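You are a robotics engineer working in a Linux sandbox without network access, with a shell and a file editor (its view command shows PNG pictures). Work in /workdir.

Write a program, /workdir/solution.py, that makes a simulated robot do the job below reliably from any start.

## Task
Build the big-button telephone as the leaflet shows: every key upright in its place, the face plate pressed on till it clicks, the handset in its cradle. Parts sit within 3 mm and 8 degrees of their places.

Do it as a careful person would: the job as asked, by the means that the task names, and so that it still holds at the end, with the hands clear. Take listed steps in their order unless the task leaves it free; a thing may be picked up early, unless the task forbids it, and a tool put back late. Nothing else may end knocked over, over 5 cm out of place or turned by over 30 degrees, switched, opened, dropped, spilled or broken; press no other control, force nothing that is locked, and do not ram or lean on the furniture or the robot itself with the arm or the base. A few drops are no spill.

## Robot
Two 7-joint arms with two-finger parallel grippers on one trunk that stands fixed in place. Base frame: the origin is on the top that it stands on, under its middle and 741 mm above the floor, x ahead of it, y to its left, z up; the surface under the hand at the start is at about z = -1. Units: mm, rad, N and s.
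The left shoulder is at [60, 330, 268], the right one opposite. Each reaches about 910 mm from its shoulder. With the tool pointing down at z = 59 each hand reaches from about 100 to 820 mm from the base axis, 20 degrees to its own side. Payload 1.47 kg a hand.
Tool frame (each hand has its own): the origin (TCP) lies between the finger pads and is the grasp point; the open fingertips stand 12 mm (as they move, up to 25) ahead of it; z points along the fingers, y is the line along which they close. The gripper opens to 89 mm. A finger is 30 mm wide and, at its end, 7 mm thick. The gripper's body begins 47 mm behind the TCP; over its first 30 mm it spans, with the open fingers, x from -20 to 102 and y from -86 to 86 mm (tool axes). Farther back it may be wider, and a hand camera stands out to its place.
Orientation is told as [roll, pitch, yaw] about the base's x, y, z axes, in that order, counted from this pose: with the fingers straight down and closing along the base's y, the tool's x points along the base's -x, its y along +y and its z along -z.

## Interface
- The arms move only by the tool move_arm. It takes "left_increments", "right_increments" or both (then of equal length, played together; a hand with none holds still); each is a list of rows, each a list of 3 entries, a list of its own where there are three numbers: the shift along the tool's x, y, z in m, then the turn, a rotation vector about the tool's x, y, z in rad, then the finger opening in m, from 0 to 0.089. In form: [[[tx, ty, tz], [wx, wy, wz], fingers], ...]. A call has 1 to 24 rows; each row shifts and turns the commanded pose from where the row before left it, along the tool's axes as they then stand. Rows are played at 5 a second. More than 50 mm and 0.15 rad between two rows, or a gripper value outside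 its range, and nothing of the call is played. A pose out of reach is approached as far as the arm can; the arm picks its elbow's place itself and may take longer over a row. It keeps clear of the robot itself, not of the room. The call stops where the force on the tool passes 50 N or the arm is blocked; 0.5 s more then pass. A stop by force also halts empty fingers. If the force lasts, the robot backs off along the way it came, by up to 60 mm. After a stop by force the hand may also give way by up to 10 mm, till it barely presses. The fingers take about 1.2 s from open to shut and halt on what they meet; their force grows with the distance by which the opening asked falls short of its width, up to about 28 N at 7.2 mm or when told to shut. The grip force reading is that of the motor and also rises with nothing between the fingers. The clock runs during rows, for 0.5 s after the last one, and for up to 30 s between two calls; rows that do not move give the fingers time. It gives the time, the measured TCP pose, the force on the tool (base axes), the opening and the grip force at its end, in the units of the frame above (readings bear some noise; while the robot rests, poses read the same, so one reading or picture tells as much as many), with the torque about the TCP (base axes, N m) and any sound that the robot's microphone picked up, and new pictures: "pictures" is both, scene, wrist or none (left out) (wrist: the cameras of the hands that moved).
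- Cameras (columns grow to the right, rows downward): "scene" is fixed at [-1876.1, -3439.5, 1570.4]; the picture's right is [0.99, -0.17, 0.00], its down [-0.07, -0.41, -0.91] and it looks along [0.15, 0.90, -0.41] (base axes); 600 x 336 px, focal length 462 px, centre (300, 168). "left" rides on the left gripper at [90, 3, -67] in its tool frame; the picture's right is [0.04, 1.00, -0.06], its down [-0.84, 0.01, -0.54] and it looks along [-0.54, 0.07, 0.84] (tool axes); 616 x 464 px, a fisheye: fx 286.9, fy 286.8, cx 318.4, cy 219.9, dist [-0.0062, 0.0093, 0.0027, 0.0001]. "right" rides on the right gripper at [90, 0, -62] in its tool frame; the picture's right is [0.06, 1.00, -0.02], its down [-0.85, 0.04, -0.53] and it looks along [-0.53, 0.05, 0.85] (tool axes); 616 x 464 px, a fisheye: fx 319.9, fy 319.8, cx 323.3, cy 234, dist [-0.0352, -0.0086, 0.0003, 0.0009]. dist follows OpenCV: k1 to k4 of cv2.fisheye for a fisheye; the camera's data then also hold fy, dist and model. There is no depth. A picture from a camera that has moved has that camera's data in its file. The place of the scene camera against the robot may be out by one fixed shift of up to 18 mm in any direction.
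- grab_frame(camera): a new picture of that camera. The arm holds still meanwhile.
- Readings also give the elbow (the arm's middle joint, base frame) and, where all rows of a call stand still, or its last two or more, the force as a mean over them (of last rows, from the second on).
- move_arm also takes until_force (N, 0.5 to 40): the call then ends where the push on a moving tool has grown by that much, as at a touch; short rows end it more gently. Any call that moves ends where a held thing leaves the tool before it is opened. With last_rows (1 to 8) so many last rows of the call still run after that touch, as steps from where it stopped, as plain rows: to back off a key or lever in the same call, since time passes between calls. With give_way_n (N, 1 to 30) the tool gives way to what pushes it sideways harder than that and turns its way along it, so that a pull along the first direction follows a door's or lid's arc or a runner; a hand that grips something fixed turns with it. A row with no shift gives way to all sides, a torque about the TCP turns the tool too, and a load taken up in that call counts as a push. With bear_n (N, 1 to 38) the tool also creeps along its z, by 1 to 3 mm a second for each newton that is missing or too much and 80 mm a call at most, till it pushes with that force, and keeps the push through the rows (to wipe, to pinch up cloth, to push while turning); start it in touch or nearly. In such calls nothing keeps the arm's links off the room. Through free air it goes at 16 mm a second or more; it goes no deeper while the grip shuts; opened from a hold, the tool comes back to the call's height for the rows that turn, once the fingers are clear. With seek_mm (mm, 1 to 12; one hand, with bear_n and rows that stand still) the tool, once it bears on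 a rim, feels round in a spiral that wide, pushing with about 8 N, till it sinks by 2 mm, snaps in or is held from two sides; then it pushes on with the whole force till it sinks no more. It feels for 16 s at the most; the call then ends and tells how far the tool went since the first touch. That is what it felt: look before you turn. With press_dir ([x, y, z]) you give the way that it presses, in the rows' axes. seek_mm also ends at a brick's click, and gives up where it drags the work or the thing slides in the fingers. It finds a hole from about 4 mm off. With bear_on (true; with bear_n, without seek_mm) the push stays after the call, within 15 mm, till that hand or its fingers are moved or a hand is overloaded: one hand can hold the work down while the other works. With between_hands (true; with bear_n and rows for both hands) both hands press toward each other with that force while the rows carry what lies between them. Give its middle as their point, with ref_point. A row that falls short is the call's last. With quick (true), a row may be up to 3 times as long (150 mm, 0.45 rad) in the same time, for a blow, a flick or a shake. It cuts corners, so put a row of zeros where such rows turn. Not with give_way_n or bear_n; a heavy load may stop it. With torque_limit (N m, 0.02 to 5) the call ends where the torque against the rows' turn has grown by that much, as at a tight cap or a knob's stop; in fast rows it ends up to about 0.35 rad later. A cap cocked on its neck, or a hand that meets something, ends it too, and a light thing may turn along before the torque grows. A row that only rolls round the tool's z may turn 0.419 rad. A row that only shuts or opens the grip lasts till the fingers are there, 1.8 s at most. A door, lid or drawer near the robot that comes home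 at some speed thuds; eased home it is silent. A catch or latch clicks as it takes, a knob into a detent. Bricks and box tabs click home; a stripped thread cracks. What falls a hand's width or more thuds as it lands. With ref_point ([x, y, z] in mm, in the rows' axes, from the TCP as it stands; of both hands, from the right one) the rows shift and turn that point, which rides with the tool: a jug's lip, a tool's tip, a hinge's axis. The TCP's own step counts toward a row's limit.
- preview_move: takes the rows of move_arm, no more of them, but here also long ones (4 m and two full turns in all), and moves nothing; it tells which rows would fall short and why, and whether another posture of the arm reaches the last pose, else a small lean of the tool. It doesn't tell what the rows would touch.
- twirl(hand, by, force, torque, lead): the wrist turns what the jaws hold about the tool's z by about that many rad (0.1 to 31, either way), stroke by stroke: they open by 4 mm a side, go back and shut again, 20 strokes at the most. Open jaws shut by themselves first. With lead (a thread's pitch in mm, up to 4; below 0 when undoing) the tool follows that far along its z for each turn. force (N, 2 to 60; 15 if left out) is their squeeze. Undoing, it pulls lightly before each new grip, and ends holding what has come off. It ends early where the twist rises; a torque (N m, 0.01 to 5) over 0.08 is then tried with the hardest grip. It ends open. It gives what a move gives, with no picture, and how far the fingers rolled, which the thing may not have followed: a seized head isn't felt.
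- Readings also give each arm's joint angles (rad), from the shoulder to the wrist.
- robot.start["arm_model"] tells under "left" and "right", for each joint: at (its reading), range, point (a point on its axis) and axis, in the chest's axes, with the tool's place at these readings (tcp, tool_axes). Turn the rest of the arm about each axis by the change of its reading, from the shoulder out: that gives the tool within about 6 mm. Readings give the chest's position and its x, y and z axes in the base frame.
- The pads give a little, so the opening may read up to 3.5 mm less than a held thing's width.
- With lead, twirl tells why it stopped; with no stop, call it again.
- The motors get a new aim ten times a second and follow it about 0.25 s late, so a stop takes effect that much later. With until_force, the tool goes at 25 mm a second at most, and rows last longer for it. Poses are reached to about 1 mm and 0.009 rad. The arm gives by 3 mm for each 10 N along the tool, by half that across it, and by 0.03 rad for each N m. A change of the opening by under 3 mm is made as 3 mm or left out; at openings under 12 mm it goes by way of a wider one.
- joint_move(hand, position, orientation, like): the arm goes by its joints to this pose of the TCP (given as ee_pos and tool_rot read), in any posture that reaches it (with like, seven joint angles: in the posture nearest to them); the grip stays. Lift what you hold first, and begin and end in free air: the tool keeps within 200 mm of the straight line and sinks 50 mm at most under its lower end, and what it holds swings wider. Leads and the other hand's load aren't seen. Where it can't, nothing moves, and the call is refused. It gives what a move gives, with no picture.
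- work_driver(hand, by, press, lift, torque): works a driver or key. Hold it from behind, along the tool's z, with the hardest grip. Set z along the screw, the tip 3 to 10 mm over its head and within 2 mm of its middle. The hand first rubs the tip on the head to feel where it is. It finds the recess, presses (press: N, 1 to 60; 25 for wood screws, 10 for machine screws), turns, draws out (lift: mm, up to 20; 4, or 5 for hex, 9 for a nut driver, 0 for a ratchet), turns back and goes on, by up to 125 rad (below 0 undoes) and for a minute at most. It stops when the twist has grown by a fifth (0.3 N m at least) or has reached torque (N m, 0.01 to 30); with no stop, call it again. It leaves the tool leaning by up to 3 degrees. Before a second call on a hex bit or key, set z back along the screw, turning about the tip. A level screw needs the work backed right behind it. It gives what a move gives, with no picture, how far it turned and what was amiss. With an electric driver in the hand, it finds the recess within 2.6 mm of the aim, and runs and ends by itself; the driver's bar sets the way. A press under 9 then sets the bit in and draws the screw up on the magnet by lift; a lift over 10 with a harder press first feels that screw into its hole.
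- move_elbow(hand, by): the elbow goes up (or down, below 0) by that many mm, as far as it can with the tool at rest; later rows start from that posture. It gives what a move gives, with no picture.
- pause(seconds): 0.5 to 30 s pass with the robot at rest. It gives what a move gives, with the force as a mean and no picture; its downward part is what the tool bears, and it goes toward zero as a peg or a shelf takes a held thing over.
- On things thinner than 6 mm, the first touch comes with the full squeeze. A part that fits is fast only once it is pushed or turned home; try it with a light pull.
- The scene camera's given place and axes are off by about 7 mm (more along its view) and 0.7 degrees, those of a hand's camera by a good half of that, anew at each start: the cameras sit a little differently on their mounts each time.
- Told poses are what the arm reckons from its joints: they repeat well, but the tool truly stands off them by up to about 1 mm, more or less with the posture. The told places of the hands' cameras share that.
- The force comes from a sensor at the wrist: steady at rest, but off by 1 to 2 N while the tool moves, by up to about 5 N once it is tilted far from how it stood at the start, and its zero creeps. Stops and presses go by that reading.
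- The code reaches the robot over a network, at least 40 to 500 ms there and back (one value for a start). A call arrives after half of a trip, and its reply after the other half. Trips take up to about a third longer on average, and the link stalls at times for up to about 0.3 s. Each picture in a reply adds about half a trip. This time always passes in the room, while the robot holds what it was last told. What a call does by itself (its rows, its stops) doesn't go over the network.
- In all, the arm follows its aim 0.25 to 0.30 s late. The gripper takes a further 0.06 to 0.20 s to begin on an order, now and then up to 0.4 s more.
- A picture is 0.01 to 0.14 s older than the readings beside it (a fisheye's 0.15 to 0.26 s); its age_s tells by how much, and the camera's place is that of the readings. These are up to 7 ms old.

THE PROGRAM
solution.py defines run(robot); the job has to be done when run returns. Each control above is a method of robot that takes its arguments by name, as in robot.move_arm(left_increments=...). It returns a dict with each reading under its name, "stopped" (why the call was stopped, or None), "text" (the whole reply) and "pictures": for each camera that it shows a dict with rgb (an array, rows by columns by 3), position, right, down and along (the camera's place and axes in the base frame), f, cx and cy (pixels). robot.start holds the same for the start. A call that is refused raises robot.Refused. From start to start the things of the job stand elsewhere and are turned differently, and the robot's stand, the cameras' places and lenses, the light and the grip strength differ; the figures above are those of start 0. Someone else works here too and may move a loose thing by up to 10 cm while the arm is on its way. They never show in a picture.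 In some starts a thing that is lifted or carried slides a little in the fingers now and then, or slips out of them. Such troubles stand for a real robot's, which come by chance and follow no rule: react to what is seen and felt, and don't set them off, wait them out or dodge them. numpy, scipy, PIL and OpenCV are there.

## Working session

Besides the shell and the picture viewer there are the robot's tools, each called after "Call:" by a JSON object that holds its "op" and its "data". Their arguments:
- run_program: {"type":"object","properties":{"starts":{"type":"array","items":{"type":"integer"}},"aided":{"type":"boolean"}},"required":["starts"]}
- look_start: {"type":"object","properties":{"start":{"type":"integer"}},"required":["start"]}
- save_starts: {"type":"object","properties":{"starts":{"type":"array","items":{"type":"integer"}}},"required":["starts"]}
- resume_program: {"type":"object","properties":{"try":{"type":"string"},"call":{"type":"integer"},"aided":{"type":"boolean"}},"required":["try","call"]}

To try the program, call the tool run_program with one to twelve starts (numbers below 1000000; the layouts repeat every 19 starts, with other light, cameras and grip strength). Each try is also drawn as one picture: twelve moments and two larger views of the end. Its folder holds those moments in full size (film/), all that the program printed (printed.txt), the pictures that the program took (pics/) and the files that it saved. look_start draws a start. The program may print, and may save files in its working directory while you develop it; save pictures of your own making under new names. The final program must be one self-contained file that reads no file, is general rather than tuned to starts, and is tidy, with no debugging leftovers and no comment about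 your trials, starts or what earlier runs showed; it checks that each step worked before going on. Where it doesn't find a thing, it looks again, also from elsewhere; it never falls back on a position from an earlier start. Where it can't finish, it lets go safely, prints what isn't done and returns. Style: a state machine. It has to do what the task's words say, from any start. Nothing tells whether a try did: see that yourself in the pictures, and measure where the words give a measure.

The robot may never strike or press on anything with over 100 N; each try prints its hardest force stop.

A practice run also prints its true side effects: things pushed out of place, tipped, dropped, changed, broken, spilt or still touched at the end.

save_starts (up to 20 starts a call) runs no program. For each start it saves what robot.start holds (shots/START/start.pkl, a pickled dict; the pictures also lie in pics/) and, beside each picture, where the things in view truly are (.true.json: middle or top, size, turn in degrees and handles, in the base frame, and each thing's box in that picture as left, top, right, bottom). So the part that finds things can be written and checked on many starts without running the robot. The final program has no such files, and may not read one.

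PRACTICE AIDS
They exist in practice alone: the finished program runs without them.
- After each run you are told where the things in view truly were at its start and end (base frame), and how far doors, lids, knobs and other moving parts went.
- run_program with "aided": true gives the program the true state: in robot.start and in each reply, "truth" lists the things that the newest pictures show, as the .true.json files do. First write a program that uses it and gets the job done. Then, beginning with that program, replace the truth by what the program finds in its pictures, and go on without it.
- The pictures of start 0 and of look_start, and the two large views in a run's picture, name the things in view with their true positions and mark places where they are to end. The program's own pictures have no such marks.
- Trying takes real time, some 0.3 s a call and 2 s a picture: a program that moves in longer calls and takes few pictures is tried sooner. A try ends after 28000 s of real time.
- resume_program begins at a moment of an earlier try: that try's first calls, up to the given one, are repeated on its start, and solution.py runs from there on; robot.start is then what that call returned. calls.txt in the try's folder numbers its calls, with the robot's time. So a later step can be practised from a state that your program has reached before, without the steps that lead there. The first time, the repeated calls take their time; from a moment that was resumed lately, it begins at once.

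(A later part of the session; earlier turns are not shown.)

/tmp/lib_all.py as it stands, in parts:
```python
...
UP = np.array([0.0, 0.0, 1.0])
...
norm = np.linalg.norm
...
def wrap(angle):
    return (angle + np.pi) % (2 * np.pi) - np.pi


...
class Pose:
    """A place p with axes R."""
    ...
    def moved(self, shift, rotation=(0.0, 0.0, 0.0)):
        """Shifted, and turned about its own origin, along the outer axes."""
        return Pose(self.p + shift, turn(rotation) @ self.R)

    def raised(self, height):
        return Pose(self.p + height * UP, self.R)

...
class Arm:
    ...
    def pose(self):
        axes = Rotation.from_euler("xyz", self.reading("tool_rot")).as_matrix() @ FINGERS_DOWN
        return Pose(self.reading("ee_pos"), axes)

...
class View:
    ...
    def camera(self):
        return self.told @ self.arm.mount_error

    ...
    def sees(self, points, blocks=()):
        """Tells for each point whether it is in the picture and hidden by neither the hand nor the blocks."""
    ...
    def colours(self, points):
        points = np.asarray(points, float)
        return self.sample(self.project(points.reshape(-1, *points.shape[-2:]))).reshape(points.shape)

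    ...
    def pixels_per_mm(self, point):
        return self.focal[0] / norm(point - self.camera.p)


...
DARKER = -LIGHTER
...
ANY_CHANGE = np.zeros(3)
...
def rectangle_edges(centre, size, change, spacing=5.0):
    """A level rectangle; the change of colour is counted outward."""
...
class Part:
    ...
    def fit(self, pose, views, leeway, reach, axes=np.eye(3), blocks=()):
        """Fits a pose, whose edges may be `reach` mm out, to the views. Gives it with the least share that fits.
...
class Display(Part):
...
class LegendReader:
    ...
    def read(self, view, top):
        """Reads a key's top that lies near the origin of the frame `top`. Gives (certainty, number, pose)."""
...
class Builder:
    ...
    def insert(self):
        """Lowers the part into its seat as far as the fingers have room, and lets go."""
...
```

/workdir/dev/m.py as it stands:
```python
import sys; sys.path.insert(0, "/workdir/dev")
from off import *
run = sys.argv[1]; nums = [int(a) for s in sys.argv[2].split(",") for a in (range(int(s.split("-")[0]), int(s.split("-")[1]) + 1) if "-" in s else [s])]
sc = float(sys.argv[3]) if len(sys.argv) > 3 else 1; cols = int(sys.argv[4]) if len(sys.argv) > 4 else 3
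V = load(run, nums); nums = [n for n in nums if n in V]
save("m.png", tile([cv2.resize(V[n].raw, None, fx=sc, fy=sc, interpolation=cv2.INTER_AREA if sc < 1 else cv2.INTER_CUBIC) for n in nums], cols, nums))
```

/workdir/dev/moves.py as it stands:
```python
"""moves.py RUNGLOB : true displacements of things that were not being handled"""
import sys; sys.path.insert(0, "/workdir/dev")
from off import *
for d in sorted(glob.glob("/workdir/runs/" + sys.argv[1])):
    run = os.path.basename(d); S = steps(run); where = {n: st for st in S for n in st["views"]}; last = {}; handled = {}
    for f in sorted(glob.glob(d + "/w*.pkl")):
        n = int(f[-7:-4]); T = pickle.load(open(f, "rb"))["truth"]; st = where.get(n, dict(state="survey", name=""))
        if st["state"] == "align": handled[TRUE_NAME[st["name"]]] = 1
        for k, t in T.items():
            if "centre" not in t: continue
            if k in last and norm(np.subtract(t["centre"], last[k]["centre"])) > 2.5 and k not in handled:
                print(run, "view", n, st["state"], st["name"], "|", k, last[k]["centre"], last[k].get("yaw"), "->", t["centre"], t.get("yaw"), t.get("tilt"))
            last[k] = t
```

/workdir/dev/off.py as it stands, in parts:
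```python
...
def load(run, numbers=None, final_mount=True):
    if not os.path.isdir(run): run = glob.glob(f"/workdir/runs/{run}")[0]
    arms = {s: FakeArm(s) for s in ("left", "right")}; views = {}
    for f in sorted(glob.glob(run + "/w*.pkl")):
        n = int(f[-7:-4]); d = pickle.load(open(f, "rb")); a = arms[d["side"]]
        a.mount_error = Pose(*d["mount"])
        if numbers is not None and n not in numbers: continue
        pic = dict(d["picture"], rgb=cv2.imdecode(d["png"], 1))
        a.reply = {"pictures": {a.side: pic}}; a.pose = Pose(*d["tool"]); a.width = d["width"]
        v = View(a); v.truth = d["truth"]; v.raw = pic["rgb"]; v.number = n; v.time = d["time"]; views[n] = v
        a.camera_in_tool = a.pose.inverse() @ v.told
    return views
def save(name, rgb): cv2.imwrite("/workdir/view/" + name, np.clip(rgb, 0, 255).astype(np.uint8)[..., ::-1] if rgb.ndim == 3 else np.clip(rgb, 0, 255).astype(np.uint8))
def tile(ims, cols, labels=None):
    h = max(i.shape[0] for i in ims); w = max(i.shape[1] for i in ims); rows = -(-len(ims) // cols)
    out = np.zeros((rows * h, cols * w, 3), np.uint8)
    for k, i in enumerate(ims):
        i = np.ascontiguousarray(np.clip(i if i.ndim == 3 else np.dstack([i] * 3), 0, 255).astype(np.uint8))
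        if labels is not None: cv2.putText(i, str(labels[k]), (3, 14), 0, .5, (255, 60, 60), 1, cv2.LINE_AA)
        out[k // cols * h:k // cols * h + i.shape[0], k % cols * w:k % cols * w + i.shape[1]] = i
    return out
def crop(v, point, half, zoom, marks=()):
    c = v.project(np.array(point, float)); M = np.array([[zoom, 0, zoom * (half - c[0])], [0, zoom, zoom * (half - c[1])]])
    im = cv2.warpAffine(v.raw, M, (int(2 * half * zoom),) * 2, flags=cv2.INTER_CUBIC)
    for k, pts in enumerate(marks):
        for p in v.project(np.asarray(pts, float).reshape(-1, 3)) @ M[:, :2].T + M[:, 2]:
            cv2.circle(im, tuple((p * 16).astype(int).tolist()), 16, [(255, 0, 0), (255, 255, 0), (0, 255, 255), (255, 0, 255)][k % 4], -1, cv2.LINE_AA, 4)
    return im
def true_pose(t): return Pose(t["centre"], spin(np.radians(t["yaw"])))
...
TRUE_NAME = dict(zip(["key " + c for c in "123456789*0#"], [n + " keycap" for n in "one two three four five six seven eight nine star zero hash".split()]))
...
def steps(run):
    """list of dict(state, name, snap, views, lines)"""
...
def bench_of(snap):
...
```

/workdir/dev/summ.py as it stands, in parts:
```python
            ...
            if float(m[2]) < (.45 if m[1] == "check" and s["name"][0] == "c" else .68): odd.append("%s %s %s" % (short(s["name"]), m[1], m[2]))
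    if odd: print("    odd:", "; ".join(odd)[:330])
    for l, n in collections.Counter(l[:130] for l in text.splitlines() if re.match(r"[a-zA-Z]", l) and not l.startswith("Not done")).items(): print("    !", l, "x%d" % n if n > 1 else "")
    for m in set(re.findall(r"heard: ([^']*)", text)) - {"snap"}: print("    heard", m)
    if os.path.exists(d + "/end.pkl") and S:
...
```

```bash
cd /workdir; sed -i 's|    for l in text.splitlines():\n||' dev/summ.py && python3 - <<'E'
s=open("/workdir/dev/summ.py").read()
a=s.index("    for l in text.splitlines():"); b=s.index("    for m in set(")
s=s[:a]+'''    for l, n in collections.Counter(l[:130] for l in text.splitlines() if re.match(r"[a-zA-Z]", l) and not l.startswith("Not done")).items(): print("    !", l, "x%d" % n if n > 1 else "")
'''+s[b:]
s=s.replace('"; ".join(odd))','"; ".join(odd)[:330])')
open("/workdir/dev/summ.py","w").write(s)
E
python3 dev/summ.py '014*'
```

```text
== 014_start0 withdraw key 1 t572.7 cpu 55 real 836 | felt 0.3 0.2 | cal 0.94 0.89 0.68 | previews 0 | seeks  | aside disp disp disp disp
    odd: disp hold 0.54 [0.7 0.3 0. ] 1; disp hold 0.55 [0.9 0.5 0.6] 1; disp pick 0.12; disp inspect 0.37; disp hold 0.45 [0.2 0.3 0.4] -1; disp hold 0.54 [ 1.1  0.2 -0.4] 2; disp inspect 0.66; disp hold 0.58 [ 1.3  0.1 -0.6] 2; disp check 0.58
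    ! display, align: it does not sit in the fingers as it did x4
    ! display, pick: it has moved 
    ! display, inspect: not where it was x5
    ! key 1, search: not found x3
    NOT DONE
== 014_start1 withdraw  t841.8 cpu 43 real 1632 | felt -0.3 0.3 | cal 0.93 0.93 0.80 | previews 55 | seeks  | aside
== 014_start10 withdraw key 0 t746.8 cpu 38 real 1577 | felt 0.4 -0.1 | cal 0.97 0.93 0.83 | previews 0 | seeks 5 6 * 0  | aside
    odd: 0 hold 0.62 [ 0.   0.  -0.1] 1; 0 check 0.51; 0 check 0.37
    ! key 0, check: it is not seen in its place 
    ! key 0, pick: the fingers met something 
    ! key 0, pick: no way to take it x2
    ! key 0, inspect: out of reach x7
    NOT DONE
== 014_start11 withdraw display t548.3 cpu 117 real 826 | felt -0.1 0.5 | cal 0.93 0.92 0.83 | previews 0 | seeks  | aside disp
    odd: disp hold 0.36 [ 0.8 -0.1  0.6] 1; disp inspect 0.58; disp inspect 0.24; disp inspect 0.49; disp inspect 0.58; disp inspect 0.17; disp inspect 0.24; disp inspect 0.41; disp inspect 0.16; disp inspect 0.54
    ! display, align: it does not sit in the fingers as it did 
    ! display, inspect: not where it was x9
    ! display, inspect: out of reach 
    NOT DONE
== 014_start12 withdraw display t388.1 cpu 55 real 609 | felt 0.1 -0.1 | cal 0.93 0.94 0.75 | previews 0 | seeks  | aside disp disp disp disp
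    odd: disp inspect 0.32; disp pick 0.62; disp hold 0.49 [ 1.  -0.2  0.5] 1; disp pick 0.52; disp pick 0.58; disp hold 0.52 [-10.3  -1.1  11. ] -2; disp pick 0.54; disp pick 0.56; disp hold 0.46 [ 0.7 -0.2  0.9] 1; disp pick 0.54; disp pick 0.54; disp pick 0.57; disp hold 0.46 [0.5 0.1 0.2] 1; disp pick 0.54; disp pick 0.54
    ! display, inspect: not where it was 
    ! display, align: it does not sit in the fingers as it did x4
    ! display, pick: it has moved x6
    NOT DONE
== 014_start14 withdraw  t977.4 cpu 47 real 1890 | felt 0.1 0.5 | cal 0.93 0.95 0.79 | previews 3 | seeks 9  | aside
    odd: disp inspect 0.51; # hold 0.94 [0.5 0.2 2.6] -0
    ! display, inspect: not where it was 
    end: 2 [ 0.9 -0.3  0.2] t3 y1
== 014_start16 withdraw key 0 t890.0 cpu 49 real 1728 | felt -0.2 0.4 | cal 0.91 0.90 0.82 | previews 3 | seeks 1 0  | aside 6
    odd: 6 hold 0.85 [1.1 0.2 3.1] 5; 0 pick 0.65; 0 hold 0.66 [ 0.5  0.2 -0. ] 3; 0 check 0.61; 0 check 0.51
    ! key 2, inspect: not where it was 
    ! key 0, check: it is not seen in its place 
    ! key 0, pick: no way to take it 
    ! key 0, inspect: out of reach x8
    ! key 0, pick: the fingers met something 
    NOT DONE
== 014_start17 withdraw key 7 t578.6 cpu 47 real 1273 | felt -0.2 0.7 | cal 0.92 0.94 0.83 | previews 225 | seeks 3  | aside 7 7 7 7 7 7 7 7 7 7 7
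    odd: disp inspect 0.49
    ! display, inspect: not where it was 
    ! key 7, align: held so, it cannot be brought to its seat 
    ! key 7, set_aside: no free spot to put it down x11
    ! key 7, withdraw: no way to park the hand 
    NOT DONE
== 014_start3 withdraw key 4 t678.4 cpu 38 real 1054 | felt -0.1 0.6 | cal 0.93 0.93 0.78 | previews 21 | seeks  | aside
    ! key 4, inspect: not where it was x11
    NOT DONE
== 014_start6 withdraw circuit board t344.2 cpu 41 real 422 | felt 0.2 0.1 | cal 0.94 0.95 0.75 | previews 0 | seeks  | aside
    odd: circ inspect 0.00
    ! circuit board, align: stopped in row 8 (right hand): the held thing left the tool; the commanded pose is now the measured one 
    ! circuit board, inspect: not where it was 
    ! circuit board, search: not found x3
    NOT DONE
== 014_start7 withdraw  t750.5 cpu 39 real 1615 | felt 0.5 0.2 | cal 0.95 0.90 0.81 | previews 0 | seeks 8  | aside
    odd: face hold 0.84 [ 2.4 -0.  -0.7] 1
    end: face [-234.7  -16.2  -14.8] t0 y2
== 014_start8 withdraw  t1096.3 cpu 58 real 1960 | felt 0.1 1.2 | cal 0.93 0.96 0.81 | previews 15 | seeks 3 6  | aside
    odd: disp inspect 0.45; disp inspect 0.66; disp inspect 0.66; disp inspect 0.67; disp inspect 0.66
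    ! display, inspect: not where it was x9
    end: 2 [-0.1 -1.4 -0.3] t3 y0; 5 [-0.  -1.1 -0.3] t3 y1
```

```bash
cd /workdir && cat > dev/t_gal.py <<'E'
"""t_gal.py GLOB partname state [size] [cols] [per run]: crops of a part at its true pose in the views of a state"""
import sys; sys.path.insert(0, "/workdir/dev")
from off import *
g, name, state = sys.argv[1:4]; size, cols, per = (list(map(int, sys.argv[4:])) + [200, 6, 1][len(sys.argv) - 4:])
ims, labs = [], []
for d in sorted(sum((glob.glob("/workdir/runs/" + x) for x in g.split(",")), [])):
    run = os.path.basename(d)
    if not os.path.exists(d + "/states.txt"): continue
    for st in state.split(","):
        for s in [s for s in steps(run) if s["name"] == name and s["state"] == st and s["views"]][:per]:
            v = load(run, [s["views"][0]])[s["views"][0]]; B, p = bench_of(s["snap"]); c = np.array(v.truth[TRUE_NAME[name]]["centre"]) if v.truth else p.pose.p
            half = .68 * p.size.max() * v.pixels_per_mm(c); ims.append(crop(v, c, half, size / 2 / half)); labs.append(run[2] + ":" + run[9:] + " %d" % v.number)
save("m.png", tile(ims, cols, labs))
E
python3 - <<'E'
s=open("/workdir/dev/off.py").read()
s=s.replace('''    for f in sorted(glob.glob(run + "/w*.pkl")):
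        n = int(f[-7:-4]); d =''','''    for f in sorted(glob.glob(run + "/w*.pkl")):
        if numbers is not None and min(numbers) > 8 and int(f[-7:-4]) not in numbers: continue
        n = int(f[-7:-4]); d =''')
open("/workdir/dev/off.py","w").write(s)
E
python3 dev/t_gal.py '014*' display pick,align 190 6
```

```text
(no output)
```

View /workdir/view/m.png

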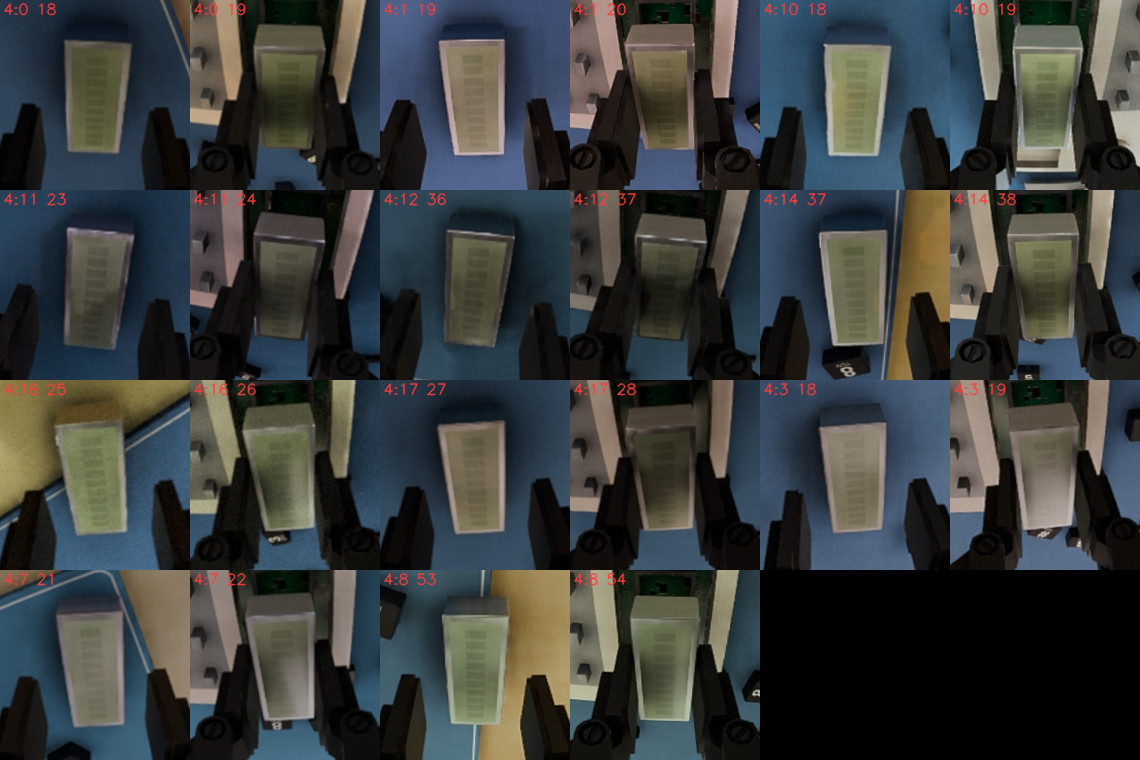

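```bash
cd /workdir && cat > dev/t_near.py <<'E'
"""t_near.py size cols run:part:count[:first view] ... : the closest views of a part"""
import sys; sys.path.insert(0, "/workdir/dev")
from off import *
size, cols = map(int, sys.argv[1:3]); ims, labs = [], []
for spec in sys.argv[3:]:
    run, name, count, *first = spec.split(":"); V = load(run); c = []
    for n, v in V.items():
        t = v.truth.get(TRUE_NAME[name])
        if t and n >= int((first or [0])[0]) and n <= int((first[1:] or [999])[0]) and v.sees(np.array([t["centre"]]))[0]: c.append((norm(v.camera.p - t["centre"]), n))
    got = []
    for d, n in sorted(c):
        if all(norm(V[n].camera.p - V[m].camera.p) > 25 for m in got): got.append(n)
    for n in got[:int(count)]:
        v = V[n]; t = v.truth[TRUE_NAME[name]]; half = (24 if name[0] == "k" else 75) * v.pixels_per_mm(np.array(t["centre"]))
        ims.append(crop(v, t["centre"], half, size / 2 / half)); labs.append("%s %d t%d" % (run[9:], n, t.get("tilt", -1)))
save("m.png", tile([255 * (i / 255.) ** .75 for i in ims], cols, labs))
E
python3 dev/t_near.py 190 6 "014_start0:key 1:3" "014_start3:key 4:3" "014_start10:key 0:3" "014_start16:key 0:3" "014_start6:circuit board:6:11"; grep -n -A14 "## pick circuit" runs/014_start6/log.txt | cut -c1-170 | head -20
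```

```text
52:## pick circuit board t77.1 cpu 14 real 96
53-      mv r t79.2 n5 [ 484.4 -217.4   53.1] rot [   5.2   -3.2 -140.7] e [-0.4  0.1 -0.5] F [-0.4  0.5 -0.3] w 47.6 0.1 q [ 1.1  0.3 -0.8  2.3  0.2  0.6 -0.5]   
54-      view 10 
55-    free 0.91 (485.4, -220.6, 5.8) yaw 39.5 tilt 6.5
56-    pick 0.91 (485.4, -220.6, 5.8) yaw 39.5 tilt 6.5 lean 0.00 open 48 TRUE-est [-1.3  0.  -0.7] yaw 179 tilt 7
57-      mv r t80.1 n1 [ 484.4 -217.4   53.1] rot [   5.2   -3.2 -140.7] e [-0.6  0.1 -0.4] F [-0.3  0.4 -0.1] w 47.6 0.0 q [ 1.1  0.3 -0.8  2.3  0.2  0.6 -0.5]   
58-      mv r t81.5 n3 [ 484.5 -217.7   32.9] rot [   5.6   -3.5 -140.7] e [-0.5 -0.2 -0.1] F [ 0.1  0.5 -0.3] w 47.6 0.1 q [ 1.1  0.4 -0.8  2.3  0.3  0.6 -0.6] {'until_f
59-      mv r t82.9 n1 [ 484.5 -217.7   32.8] rot [   5.6   -3.4 -140.7] e [-0.5 -0.2 -0.2] F [ 0.   0.2 -0.1] w 32.0 27.8 q [ 1.1  0.4 -0.8  2.3  0.3  0.6 -0.6]   
60-      mv r t83.9 n2 [ 484.8 -217.7   47. ] rot [   5.6   -3.5 -140.7] e [-0.2 -0.2  0. ] F [-0.1  0.1 -0.6] w 32.0 28.0 q [ 1.1  0.3 -0.8  2.3  0.2  0.6 -0.5]   
61-## align circuit board t83.9 cpu 14 real 105
62-      mv r t86.1 n13 [404.2 -59.6  79.8] rot [  0.2  -1.2 -95.5] e [ 18.1 -36.5  10.9] F [ 0.5  0.1 -0.2] w 0.0 21.3 q [ 1.3  0.2 -0.6  2.3  0.1  0.7 -0.9]  stopped in
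63-circuit board, align: stopped in row 8 (right hand): the held thing left the tool; the commanded pose is now the measured one
64-## regroup circuit board t86.1 cpu 14 real 108
65-## inspect circuit board t86.1 cpu 14 real 108
66-      mv r t88.7 n9 [ 465.  -235.8   98.2] rot [   5.5   -3.6 -140.5] e [-0.8  0.2  0.7] F [-0.5  0.2 -0.1] w 47.6 0.0 q [ 1.1  0.1 -0.9  2.4 -0.1  0.7 -0.3]   
```

View /workdir/view/m.png

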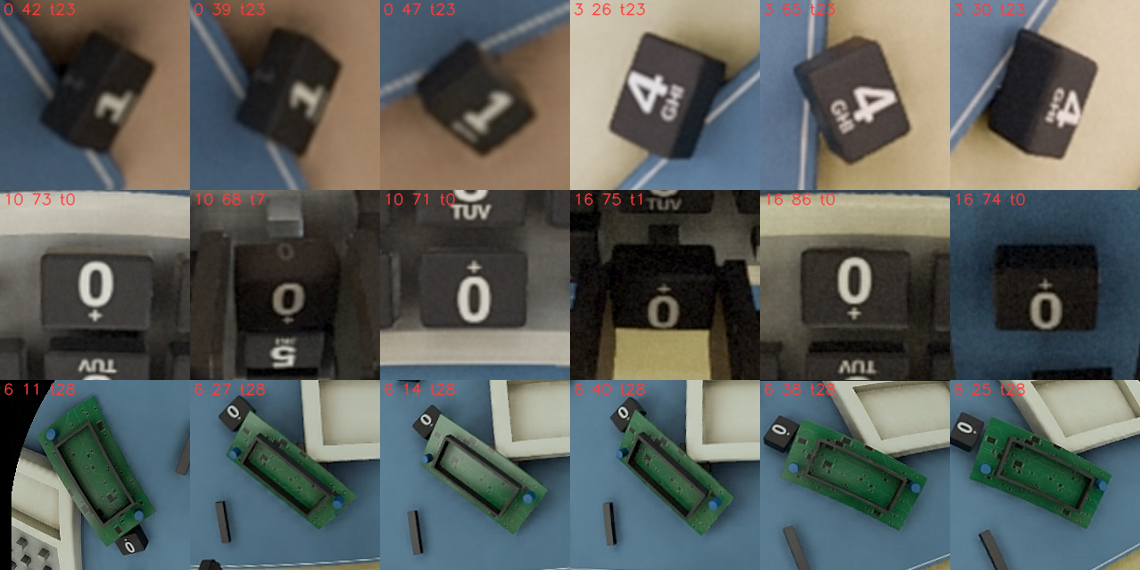

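```bash
cd /workdir && cat > dev/short.sh <<'E'
#!/bin/bash
# short.sh RUN 'state part' lines [occ]: compact log segment
awk -v pat="## $2 t" -v n=$3 -v occ=${4:-1} 'index($0,pat)==1{c++} c>=occ{print}' /workdir/runs/$1/log.txt | sed -E 's/ +/ /g; s/ e \[[^]]*\]//; s/preview (.)[a-z]* hand would fall short: row [0-9, ]*\(row ([0-9]+): ([^;]*);.*/pv \1 row \2 \3/; s/ cpu .*//' | uniq -c | sed -E 's/^ *1 //' | head -$3 | cut -c1-${5:-170}
E
chmod +x dev/short.sh; dev/short.sh 014_start17 "pick key 7" 18; for r in 1 3 8 14 16; do echo == $r; grep -E "^## |preview" runs/014_start$r/log.txt | sed -E 's/ *preview (.)[a-z]* hand would fall short: row [0-9, ]*\(row ([0-9]+): ([^;]*);.*/pv \1 \3/; s/ t[0-9].*//' | uniq -c | grep -B1 pv | grep -v '^--' | tr -s ' ' | tr '\n' ';' | cut -c1-500; echo; done; grep -m1 -B6 -A3 "passed 50 N\|force on the tool\|50 N" runs/014_start7/log.txt | sed -E 's/ +/ /g; s/ q \[[^]]*\]//' | cut -c1-230
```

```text
## pick key 7 t566.2
 pv l row 2 the arm would meet the other arm
 pv l row 12 the arm would meet the other arm
 pv l row 20 the arm would meet the other arm
 pv l row 6 the arm would meet the other arm
 pv l row 17 the arm would meet the robot's body
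 pv l row 23 the arm would meet the other arm
 pv l row 8 the arm would meet the other arm
 pv l row 18 the arm would meet the other arm
 pv l row 23 the arm would meet the other arm
 pv l row 13 the arm would meet the other arm
 pv l row 22 the arm would meet the other arm
 pv l row 23 the arm would meet the other arm
 pv l row 1 the arm would meet the other arm
 pv l row 12 the arm would meet the other arm
 pv l row 20 the arm would meet the other arm
 mv l t573.1 n6 [ 114.3 -188.7 50. ] rot [ 0.7 10.5 109.7] F [ 0.1 -0.2 -0.5] w 42.5 0.1 q [-0.7 -0.6 2.2 2.2 0.8 0.6 -0.3] 
 view 56 
== 1
 1 ## inspect key 1; 27 pv l the arm would meet the other arm; 1 ## pick key 1; 13 pv l the arm would meet the other arm; 1 ## pick key 7; 15 pv l the arm would meet the other arm;

== 3
 1 ## inspect key 4; 9 pv l the arm would meet the robot's body; 9 pv l the arm would meet the other arm; 3 pv l the arm would meet the robot's body;

== 8
 1 ## pick key 6; 12 pv l the arm would meet the other arm; 1 ## pick key #; 3 pv l the arm would meet the robot's body;

== 14
 1 ## inspect key #; 3 pv l the arm would meet the other arm;

== 16
 1 ## inspect key 4; 3 pv l the arm would meet the robot's body;

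 mv l t16.2 n15 [304.7 36.1 109. ] rot [ -0.1 -11.4 80.2] e [ 0. 0.2 -0. ] F [ 0.1 -0.2 0. ] w 88.8 0.1 
 view 2 
 mv l t19.7 n14 [292.7 56.5 88.8] rot [ 0.1 8.6 160.5] e [ 0.5 -0.3 -0.1] F [ 0. -0.1 0.1] w 88.8 0.1 
 view 3 
 CAL 0.95 (301.0, 53.5, 20.4) yaw -85.0 tilt 0.0 0.9923 [ 3.87 -4.68 3.69] [ 0.19 0.28 -0.51]
 mv l t22.1 n8 [288.2 81.2 58.5] rot [ 0.1 0. -174.9] e [-0.3 -0.1 0.1] F [ 0.1 -0.2 -0.1] w 0.0 22.8 
 mv l t24.0 n8 [288.4 80.5 44.9] rot [ 0.1 0. -174.9] e [-0.1 -0.8 10.5] F [-0.4 0.2 0.6] w 0.0 23.4 {'until_force': 3.0} stopped in row 6 (left hand): the force on the tool changed by as much as was asked; the commanded pose now 
 mv l t25.2 n3 [288.5 80.5 44.9] rot [ 0.2 0. -174.9] e [0.1 0. 0. ] F [-1.3 -0.6 4.7] w 0.0 22.2 {'bear_n': 5.0} 
 deck felt 0.5077338307719046
 mv l t25.9 n1 [287.7 81.5 57.5] rot [ 0.1 0.1 -174.9] e [-0.8 1. -2.4] F [-0.2 -0.3 -0.1] w 0.0 23.0 
```

```bash
cd /workdir && dev/short.sh 014_start17 "align key 7" 9; grep -h "mv l" runs/014_start17/log.txt | tail -3 | sed -E 's/ +/ /g' | cut -c1-250; grep "mv r" runs/014_start17/log.txt | tail -1 | sed -E 's/ +/ /g' | cut -c1-250; grep -h "relax" runs/014*/log.txt | sed -E 's/.*mv (.) t[0-9.]+ n1 (\[[^]]*\]).* q (\[[^]]*\])(.*)/\1 \3 \4/' | sort | uniq -c | sort -rn | head -5; cat runs/014*/log.txt | grep -oE "stopped[^;]*;" | sed -E 's/row [0-9]+ \([a-z ]*\)//' | sort | uniq -c; n=$(grep -n "stopped" runs/014_start7/log.txt | grep -v "as much as was asked" | head -1 | cut -d: -f1); sed -n "$((n-4)),$((n+3))p" runs/014_start7/log.txt | sed -E 's/ +/ /g; s/ q \[[^]]*\]//' | cut -c1-210
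```

```text
## align key 7 t578.6
      3  pv l row 2 the arm would meet the other arm
key 7, align: held so, it cannot be brought to its seat
## set_aside key 7 t578.6
     18  pv l row 2 the arm would meet the other arm
key 7, set_aside: no free spot to put it down
## set_aside key 7 t578.6
     18  pv l row 2 the arm would meet the other arm
key 7, set_aside: no free spot to put it down
 mv l t632.4 n9 [ 113.5 -189.6 30.6] rot [ -0.1 10.2 109.7] e [ 0.5 -0.3 27.3] F [ 0.1 -0.2 0.5] w 26.3 28.2 q [-0.8 -0.6 2.3 2.1 0.8 0.5 -0.3] {'until_force': 3.0} stopped in row 5 (left hand): the force on the tool changed by as much as was asked; 
 mv l t634.4 n5 [ 113.3 -189.7 30.6] rot [ -0.1 10.2 109.7] e [-0.2 -0.1 0. ] F [ 0.1 -0.4 -0.1] w 29.2 0.0 q [-0.8 -0.6 2.3 2.1 0.8 0.5 -0.3] {'give_way_n': 1.5} 
 mv l t635.6 n2 [ 113.4 -189. 42.1] rot [ -0.1 10.2 109.7] e [0.1 0.7 0.3] F [ 0. -0.2 -0.4] w 29.2 0.0 q [-0.8 -0.6 2.3 2.2 0.8 0.5 -0.3] 
 mv r t561.2 n15 [ 317.7 -449.7 331.9] rot [ 0.1 0. 179.8] e [-2.3 0.3 1.9] F [-0.9 -0.3 0.2] w 59.6 0.1 q [-0.2 -0.7 -0.2 2.3 -0.1 1.5 -0.3] 
     18 l [-0.4 -0.7 -0.   2.3 -0.   1.5 -0.4]  {'relax': 1}  
      9 r [-0.4 -0.7 -0.   2.3 -0.   1.5 -0.4]  {'relax': 1}  
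      1 r [-0.4 -0.7 -0.   2.3 -0.   1.5 -0.4]  {'relax': 1}  ['stops so far: 1, the hardest at 58 N']
      1 l [-0.4 -0.6 -0.   2.3 -0.   1.5 -0.4]  {'relax': 1}  
     11 stopped in : it sank and bears again, or is held from two sides;
    206 stopped in : the force on the tool changed by as much as was asked;
      1 stopped in : the force on the tool passed its limit at 58 N (the readings are from after the stop);
      2 stopped in : the held thing left the tool;
 mv r t481.5 n3 [257.8 17.5 62. ] rot [ 0.1 -0.1 4.8] e [0.6 0.8 2.8] F [-0.6 -0.4 -0.1] w 25.5 28.1 {'until_force': 5.0} stopped in row 3 (right hand): the force on the tool changed by as much as was asked; th
 height 9.0 [-0.6 -0.4 -0.1]
 mv r t483.0 n5 [257.3 17.3 61.5] rot [ 0.2 -0.2 4.8] e [-0.5 -0.2 -0.5] F [-0.9 -1.3 5.5] w 25.5 27.9 {'bear_n': 6.0, 'give_way_n': 1.0} 
 height after push 8.5 [-0.9 -1.3 5.5] [0.1 0.49 8.52]
 mv r t492.0 n3 [257.8 15.6 57. ] rot [0.2 0. 4.6] e [ 0.5 -1.7 -4.5] F [ 2.6 -0.5 -0.4] w 25.5 28.2 {'bear_n': 6.0, 'seek_mm': 3.0} stopped in row 3 (right hand): it sank and bears again, or is held from two s
 height after seek 4.0 [ 2.6 -0.5 -0.4] [ 0.6 -1.21 4.02]
 mv r t493.6 n5 [257.7 15.3 56.7] rot [ 0.1 -0.1 4.5] e [-0.1 -0.3 -0.3] F [ 2.1 -1.9 0. ] w 28.8 0.2 {'give_way_n': 1.5} 
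 mv r t494.5 n2 [256.3 15.2 67.9] rot [0.2 0. 4.7] e [-1.4 -0.1 0.1] F [-0.1 -0.3 -0.5] w 28.8 0.2 
```

```bash
cd /workdir && n=$(grep -n "passed its limit" runs/014_start7/log.txt | head -1 | cut -d: -f1); sed -n "$((n-7)),$((n+4))p" runs/014_start7/log.txt | sed -E 's/ +/ /g; s/ q \[[^]]*\]//; s/ e \[[^]]*\]//; s/stopped in.*/STOP/; s/\[.stops so.*//' | cut -c1-170; grep -l "left the tool" runs/014*/log.txt; grep -h "    press" runs/014*/log.txt | awk '{print}' | sed -E 's/ +/ /g' | grep True; python3 dev/moves.py '014*' 2>&1 | cut -c1-200 | head -20
```

```text
## pick face plate t686.6 cpu 38 real 1508
 mv r t688.9 n6 [295.3 257.6 60.9] rot [ -0.2 0.1 -83.5] F [ 0.3 -0.4 -0.2] w 29.7 0.1 
 view 73 
 free 0.94 (266.4, 254.4, 6.6) yaw -83.5 tilt 0.3
 pick 0.95 (266.3, 254.3, 6.6) yaw -83.4 tilt 0.0 lean 0.00 open 30 
 mv r t689.8 n1 [294.4 257.1 60.9] rot [ -0.2 0.1 -83.5] F [ 0.2 -0.2 -0.2] w 29.7 0.1 
 mv r t691.4 n4 [294.5 257.3 35.8] rot [ 0.2 0.1 -83.5] F [ 0.3 -0.2 -0.2] w 29.7 0.1 {'until_force': 5.0} 
 mv r t692.8 n1 [293.1 257.9 39.1] rot [ 0.3 -0.1 -83.7] F [-2.2 -0.7 4.5] w 13.2 28.5 STOP
 mv r t693.8 n2 [294.3 257.2 50.1] rot [ 0.2 0.1 -83.5] F [ 0.6 -0.2 -1.2] w 13.2 28.5 
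## align face plate t693.8 cpu 38 real 1519
 mv r t696.6 n11 [332.2 21.4 73.8] rot [ -0.1 -0.2 -85.3] F [ 0.2 -0.3 -1. ] w 13.2 27.6 
 view 74 
runs/014_start6/log.txt
 press [2. 1.8 1.3 0.4] [ 1.1 -0.7 23.1] True
 press [2.1 1.9 1.4 0.5] [-2. 0.7 26.3] True
 press [1.9 1.7 1.2 0.2] [-0.1 -1.3 25.4] True
 press [1.5 1.3 0.7 0.1] [-0.6 -0.3 23. ] True
014_start0 view 19 align display | folded yellow t-shirt [400.0, -201.0, -256.0] -88.0 -> [403.0, -200.0, -277.0] -88.0 0
014_start10 view 19 align display | folded yellow t-shirt [409.0, -171.0, -261.0] -77.0 -> [413.0, -165.0, -282.0] -77.0 0
014_start10 view 21 inspect key 1 | folded yellow t-shirt [413.0, -165.0, -282.0] -77.0 -> [409.0, -171.0, -261.0] -77.0 0
014_start10 view 44 pick key 6 | zero keycap [198.0, -125.0, 6.0] -147.0 -> [128.0, -71.0, 1.0] -132.0 0
014_start10 view 67 pick key 0 | folded yellow t-shirt [409.0, -171.0, -261.0] -77.0 -> [413.0, -165.0, -282.0] -77.0 0
014_start14 view 38 align display | folded yellow t-shirt [409.0, -183.0, -299.0] -71.0 -> [403.0, -183.0, -258.0] -71.0 0
014_start14 view 40 inspect key 1 | folded yellow t-shirt [403.0, -183.0, -258.0] -71.0 -> [405.0, -182.0, -279.0] -70.0 0
014_start14 view 41 pick key 1 | folded yellow t-shirt [405.0, -182.0, -279.0] -70.0 -> [409.0, -183.0, -299.0] -71.0 0
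014_start14 view 48 inspect key 3 | folded yellow t-shirt [409.0, -183.0, -299.0] -71.0 -> [403.0, -183.0, -258.0] -71.0 0
014_start14 view 60 inspect key 6 | folded yellow t-shirt [403.0, -183.0, -258.0] -71.0 -> [409.0, -183.0, -299.0] -71.0 0
014_start14 view 61 pick key 6 | folded yellow t-shirt [409.0, -183.0, -299.0] -71.0 -> [403.0, -183.0, -258.0] -71.0 0
014_start14 view 64 inspect key 7 | folded yellow t-shirt [403.0, -183.0, -258.0] -71.0 -> [405.0, -182.0, -279.0] -70.0 0
014_start14 view 65 pick key 7 | folded yellow t-shirt [405.0, -182.0, -279.0] -70.0 -> [409.0, -183.0, -299.0] -71.0 0
014_start14 view 70 align key 8 | folded yellow t-shirt [409.0, -183.0, -299.0] -71.0 -> [403.0, -183.0, -258.0] -71.0 0
014_start16 view 33 search key 2 | telephone leaflet [621.0, -4.0, 126.0] -91.0 -> [625.0, -4.0, 126.0] -91.0 0
014_start16 view 36 align key 2 | folded yellow t-shirt [347.0, -176.0, -257.0] -106.0 -> [347.0, -184.0, -278.0] -105.0 0
014_start16 view 38 inspect key 3 | folded yellow t-shirt [347.0, -184.0, -278.0] -105.0 -> [347.0, -176.0, -257.0] -106.0 0
014_start16 view 40 align key 3 | folded yellow t-shirt [347.0, -176.0, -257.0] -106.0 -> [347.0, -184.0, -278.0] -105.0 0
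014_start16 view 42 inspect key 4 | folded yellow t-shirt [347.0, -184.0, -278.0] -105.0 -> [347.0, -176.0, -257.0] -106.0 0
014_start16 view 50 inspect key 6 | folded yellow t-shirt [347.0, -176.0, -257.0] -106.0 -> [347.0, -184.0, -278.0] -105.0 0
```

```bash
cd /workdir && sed -i 's/^\(\s*\)for n, t in d\["truth"\].items():/&/' dev/moves.py; python3 dev/moves.py '014*' 2>&1 | grep -v "shirt\|leaflet" | cut -c1-160 | head; python3 dev/m.py 014_start7 72,73 0.9 2; grep -n "692\.\|691\." runs/014_start7/calls.txt | cut -c1-200
```

```text
014_start10 view 44 pick key 6 | zero keycap [198.0, -125.0, 6.0] -147.0 -> [128.0, -71.0, 1.0] -132.0 0
014_start6 view 11 inspect circuit board | telephone circuit board [484.0, -220.0, 10.0] -141.0 -> [440.0, -103.0, 15.0] -129.0 28
014_start7 view 74 align face plate | cordless handset [380.0, 406.0, 19.0] -89.0 -> [375.0, 414.0, 19.0] -89.0 0
458:458 691.4 s move_arm
459:459 692.8 s move_arm
```

View /workdir/view/m.png

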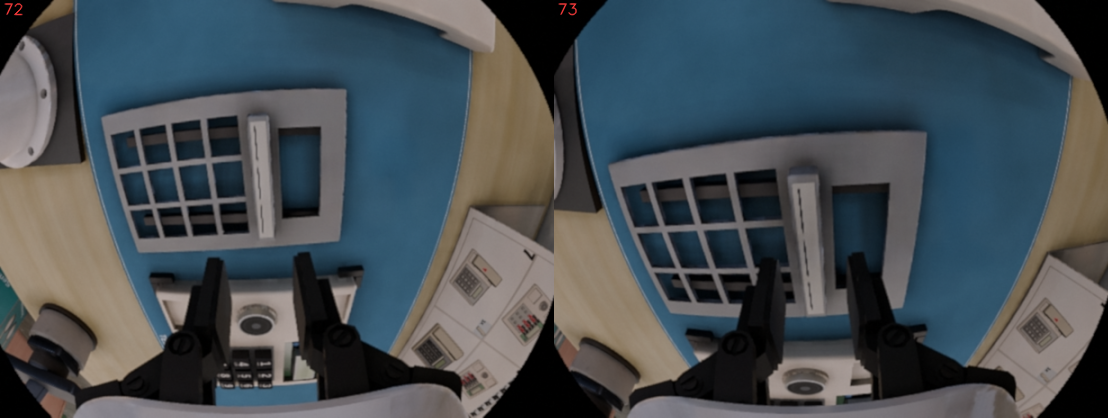

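```bash
cd /workdir && cat > dev/data.py <<'E'
"""cases(glob): every saved view with its state, part, bench and truth"""
import sys; sys.path.insert(0, "/workdir/dev")
from off import *
import off, multiprocessing
off.trace = lambda *a: None; off.trace_error = lambda *a: ""
cv2.setNumThreads(1)
def runs(g): return [os.path.basename(d) for d in sorted(sum((glob.glob("/workdir/runs/" + x) for x in g.split(",")), [])) if os.path.exists(d + "/states.txt")]
def cases(run, want=lambda s: True):
    for s in steps(run):
        if s["views"] and want(s):
            V = load(run, s["views"])
            for n in s["views"]:
                B, p = bench_of(s["snap"]); yield s, V[n], B, p
def truth_of(v, p):
    t = v.truth.get(TRUE_NAME[p.name])
    if not t or "yaw" not in t: return None, 0
    P = true_pose(t).raised(-p.size[2] / 2)
    return P, t.get("tilt", 0)
def error_of(v, p, pose):
    """error across the line of sight (mm) and in yaw (deg)"""
    t = v.truth[TRUE_NAME[p.name]]; e = pose(p.size * (0, 0, .5)) - t["centre"]; r = t["centre"] - v.camera.p; r /= norm(r)
    yaw = np.arctan2(pose.R[1, 0], pose.R[0, 0])
    return norm(e - r * (e @ r)), np.degrees(min(abs(wrap(np.radians(t["yaw"]) - yaw - y)) for y in p.TURNS)) * (len(p.TURNS) < 3)
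def pmap(f, items):
    with multiprocessing.Pool(2) as P: return [x for r in P.map(f, items, 1) for x in r]
E
cat > /tmp/c.py <<'E'
import sys; sys.path.insert(0, "/workdir/dev")
from data import *
for run in runs("012*,013*,014*"):
    out=[]
    seen=set()
    for s,v,B,p in cases(run,lambda s:s["name"]=="display" and s["state"] in("pick","align")):
        if s["state"] in seen: continue
        seen.add(s["state"])
        pose = p.pose if s["state"]=="pick" else v.tool@Pose(*s["snap"]["grasp"][0])
        c=[np.median(v.colours(pose(p.scale*rectangle_edges(17.3*UP,sz,DARKER,2)[:,:3])),0) for sz in ((57,17.5),(64.2,24))]
        L=np.log(np.array(c)+8); out.append("%s %s gb %.2f %.2f gr %.2f %.2f"%(c[0].astype(int),c[1].astype(int),L[0,1]-L[0,2],L[1,1]-L[1,2],L[0,1]-L[0,0],L[1,1]-L[1,0]))
    if out: print(run[2],run[9:]," | ".join(out))
E
OMP_NUM_THREADS=1 python3 /tmp/c.py
```

```text
2 18 [31 49 75] [33 51 75] gb -0.38 -0.34 gr 0.36 0.35 | [77 74 56] [69 63 58] gb 0.24 0.07 gr -0.03 -0.09
2 2 [124 117  92] [135 116 108] gb 0.22 0.07 gr -0.05 -0.14 | [130 121  95] [128 111 106] gb 0.22 0.05 gr -0.07 -0.13
2 5 [151 152 122] [211 205 192] gb 0.21 0.07 gr 0.01 -0.03 | [131 133 105] [157 151 141] gb 0.21 0.07 gr 0.01 -0.03
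3 15 [108 112  80] [113 113  99] gb 0.32 0.12 gr 0.04 0.00 | [78 81 55] [75 72 63] gb 0.34 0.11 gr 0.03 -0.05
3 4 [133 133 113] [168 167 159] gb 0.15 0.05 gr 0.00 -0.01 | [100  99  78] [129 124 118] gb 0.22 0.05 gr -0.00 -0.04
3 8 [126 137 102] [164 170 148] gb 0.28 0.13 gr 0.07 0.03 | [106 114  83] [150 154 134] gb 0.29 0.13 gr 0.06 0.03
3 9 [114 121  86] [127 126 115] gb 0.31 0.09 gr 0.05 -0.01 | [ 95 102  73] [100  98  88] gb 0.31 0.10 gr 0.07 -0.01
4 0 [91 90 59] [115 107  98] gb 0.37 0.08 gr -0.01 -0.07 | [70 72 45] [62 56 46] gb 0.41 0.17 gr 0.02 -0.09
4 1 [138 124 100] [181 159 157] gb 0.20 0.01 gr -0.10 -0.13 | [99 88 61] [110  91  86] gb 0.33 0.06 gr -0.11 -0.17
4 10 [141 143 101] [172 174 165] gb 0.33 0.05 gr 0.01 0.01 | [110 119  83] [115 114 103] gb 0.33 0.09 gr 0.08 -0.01
4 11 [78 75 61] [74 67 69] gb 0.18 -0.03 gr -0.03 -0.09 | [67 64 51] [36 33 33] gb 0.19 -0.02 gr -0.04 -0.08
4 12 [81 79 59] [62 58 54] gb 0.26 0.06 gr -0.03 -0.06 | [50 48 35] [32 30 28] gb 0.27 0.04 gr -0.03 -0.06
4 14 [113 112  83] [148 141 132] gb 0.27 0.07 gr -0.01 -0.04 | [96 96 67] [90 84 74] gb 0.33 0.11 gr 0.00 -0.07
4 16 [123 131  90] [135 137 115] gb 0.35 0.16 gr 0.05 0.02 | [103 108  73] [121 120 105] gb 0.36 0.12 gr 0.04 -0.00
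4 17 [119 108  85] [155 142 131] gb 0.22 0.07 gr -0.09 -0.08 | [59 56 40] [98 83 75] gb 0.29 0.09 gr -0.04 -0.15
4 3 [126 118  96] [151 136 128] gb 0.19 0.06 gr -0.06 -0.10 | [114 105  90] [163 150 147] gb 0.14 0.02 gr -0.08 -0.08
4 7 [118 116  99] [133 127 123] gb 0.15 0.03 gr -0.02 -0.04 | [98 97 78] [136 129 129] gb 0.19 0.00 gr -0.02 -0.05
4 8 [121 130  97] [148 156 127] gb 0.27 0.19 gr 0.06 0.05 | [104 111  82] [138 141 122] gb 0.28 0.13 gr 0.06 0.02
```

```bash
cd /workdir && cat > dev/t_disp.py <<'E'
import sys; sys.path.insert(0, "/workdir/dev")
from data import *
LY=np.array([0.1,-0.9,0.8]); F=17.3*UP; S=Display.SIZE; I=(61.6,21.2)
VAR={"now":Display.EDGES,
"any/ly":np.vstack([rectangle_edges(F,S,ANY_CHANGE,2.0),rectangle_edges(F,I,LY,2.5)]),
"any/any":np.vstack([rectangle_edges(F,S,ANY_CHANGE,2.0),rectangle_edges(F,I,ANY_CHANGE,2.5)]),
"any/both":np.vstack([rectangle_edges(F,S,ANY_CHANGE,2.5),rectangle_edges(F,I,ANY_CHANGE,3.5),rectangle_edges(F,I,LY,2.5)]),
"ly":rectangle_edges(F,I,LY,1.5)}
def one(run):
    out=[]; rng=np.random.default_rng(0); cnt=collections.Counter()
    for s,v,B,p in cases(run,lambda s:s["name"]=="display" and s["state"] in("inspect","pick","align","check")):
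        T,tilt=truth_of(v,p)
        if T is None or norm(T.p-v.camera.p)>200 or not v.sees(T(F)[None])[0] or cnt[s["state"]]>2: continue
        cnt[s["state"]]+=1
        for rep in range(3):
            sd={"inspect":3,"pick":1.5,"align":.5,"check":.4}[s["state"]]; P=T.moved(rng.normal(0,sd,3)*(1,1,.5),UP*rng.normal(0,sd*.015))
            for k,E in VAR.items():
                p.EDGES=E
                if s["state"]=="align": pose,share=p.fit(P,[v],(0.6,0.3,2,0.01,0.05,0.01),6.0,v.tool.R)
                elif s["state"]=="check": pose,share=p.fit(P,[v],(0.7,0.7,0.7,0.01,0.01,0.05),3.0)
                else: pose,share=p.fit(P,[v],(6,6,4,.08,.08,.1),7.0)
                out.append((s["state"],k,share,*error_of(v,p,pose)))
    return out
R=pmap(one,runs("012*,013*,014*"))
for st in ("inspect","pick","align","check"):
    for k in VAR:
        a=np.array([r[2:] for r in R if r[:2]==(st,k)]); print(st,k,len(a),"share",np.percentile(a[:,0],[0,5,25,50]),"err",np.percentile(a[:,1],[50,95,100]),"yaw",a[:,2].max().round(1))
E
export OMP_NUM_THREADS=1 OPENBLAS_NUM_THREADS=1; time python3 dev/t_disp.py
```

```text
inspect now 84 share [0.49 0.58 0.72 0.79] err [0.72 1.32 2.82] yaw 0.6
inspect any/ly 84 share [0.86 0.87 0.92 0.97] err [0.73 1.31 2.29] yaw 0.6
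inspect any/any 84 share [0.61 0.82 0.89 0.95] err [0.68 1.33 2.31] yaw 1.2
inspect any/both 84 share [0.56 0.63 0.85 0.95] err [0.79 1.81 4.74] yaw 0.8
inspect ly 84 share [0.7  0.78 0.93 0.98] err [0.83 2.03 2.29] yaw 1.2
pick now 69 share [0.61 0.62 0.86 0.94] err [0.47 1.12 1.4 ] yaw 0.8
pick any/ly 69 share [0.86 0.88 0.9  0.91] err [0.55 1.17 1.5 ] yaw 0.8
pick any/any 69 share [0.85 0.85 0.9  0.94] err [0.54 1.16 1.46] yaw 0.8
pick any/both 69 share [0.62 0.64 0.85 0.88] err [0.87 1.46 1.77] yaw 1.1
pick ly 69 share [0.73 0.88 0.94 0.97] err [1.06 1.66 2.32] yaw 0.9
align now 66 share [0.29 0.41 0.51 0.77] err [0.54 1.16 1.19] yaw 0.7
align any/ly 66 share [0.45 0.61 0.71 0.78] err [0.63 1.02 1.58] yaw 1.5
align any/any 66 share [0.67 0.72 0.82 0.86] err [0.63 1.   1.6 ] yaw 0.8
align any/both 66 share [0.54 0.71 0.76 0.79] err [0.71 1.39 1.79] yaw 0.8
align ly 66 share [0.5  0.56 0.7  0.81] err [0.92 1.41 1.88] yaw 0.7
check now 48 share [0.53 0.55 0.87 0.94] err [0.6  1.45 1.64] yaw 0.7
check any/ly 48 share [0.89 0.93 0.96 0.98] err [0.55 1.41 1.6 ] yaw 0.7
check any/any 48 share [0.85 0.88 0.94 0.96] err [0.54 1.43 1.61] yaw 0.7
check any/both 48 share [0.88 0.9  0.94 0.96] err [0.51 1.38 1.53] yaw 0.7
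check ly 48 share [0.92 0.94 0.99 1.  ] err [0.53 1.34 1.51] yaw 0.8
real	0m15.751s
user	0m28.720s
sys	0m0.173s
```

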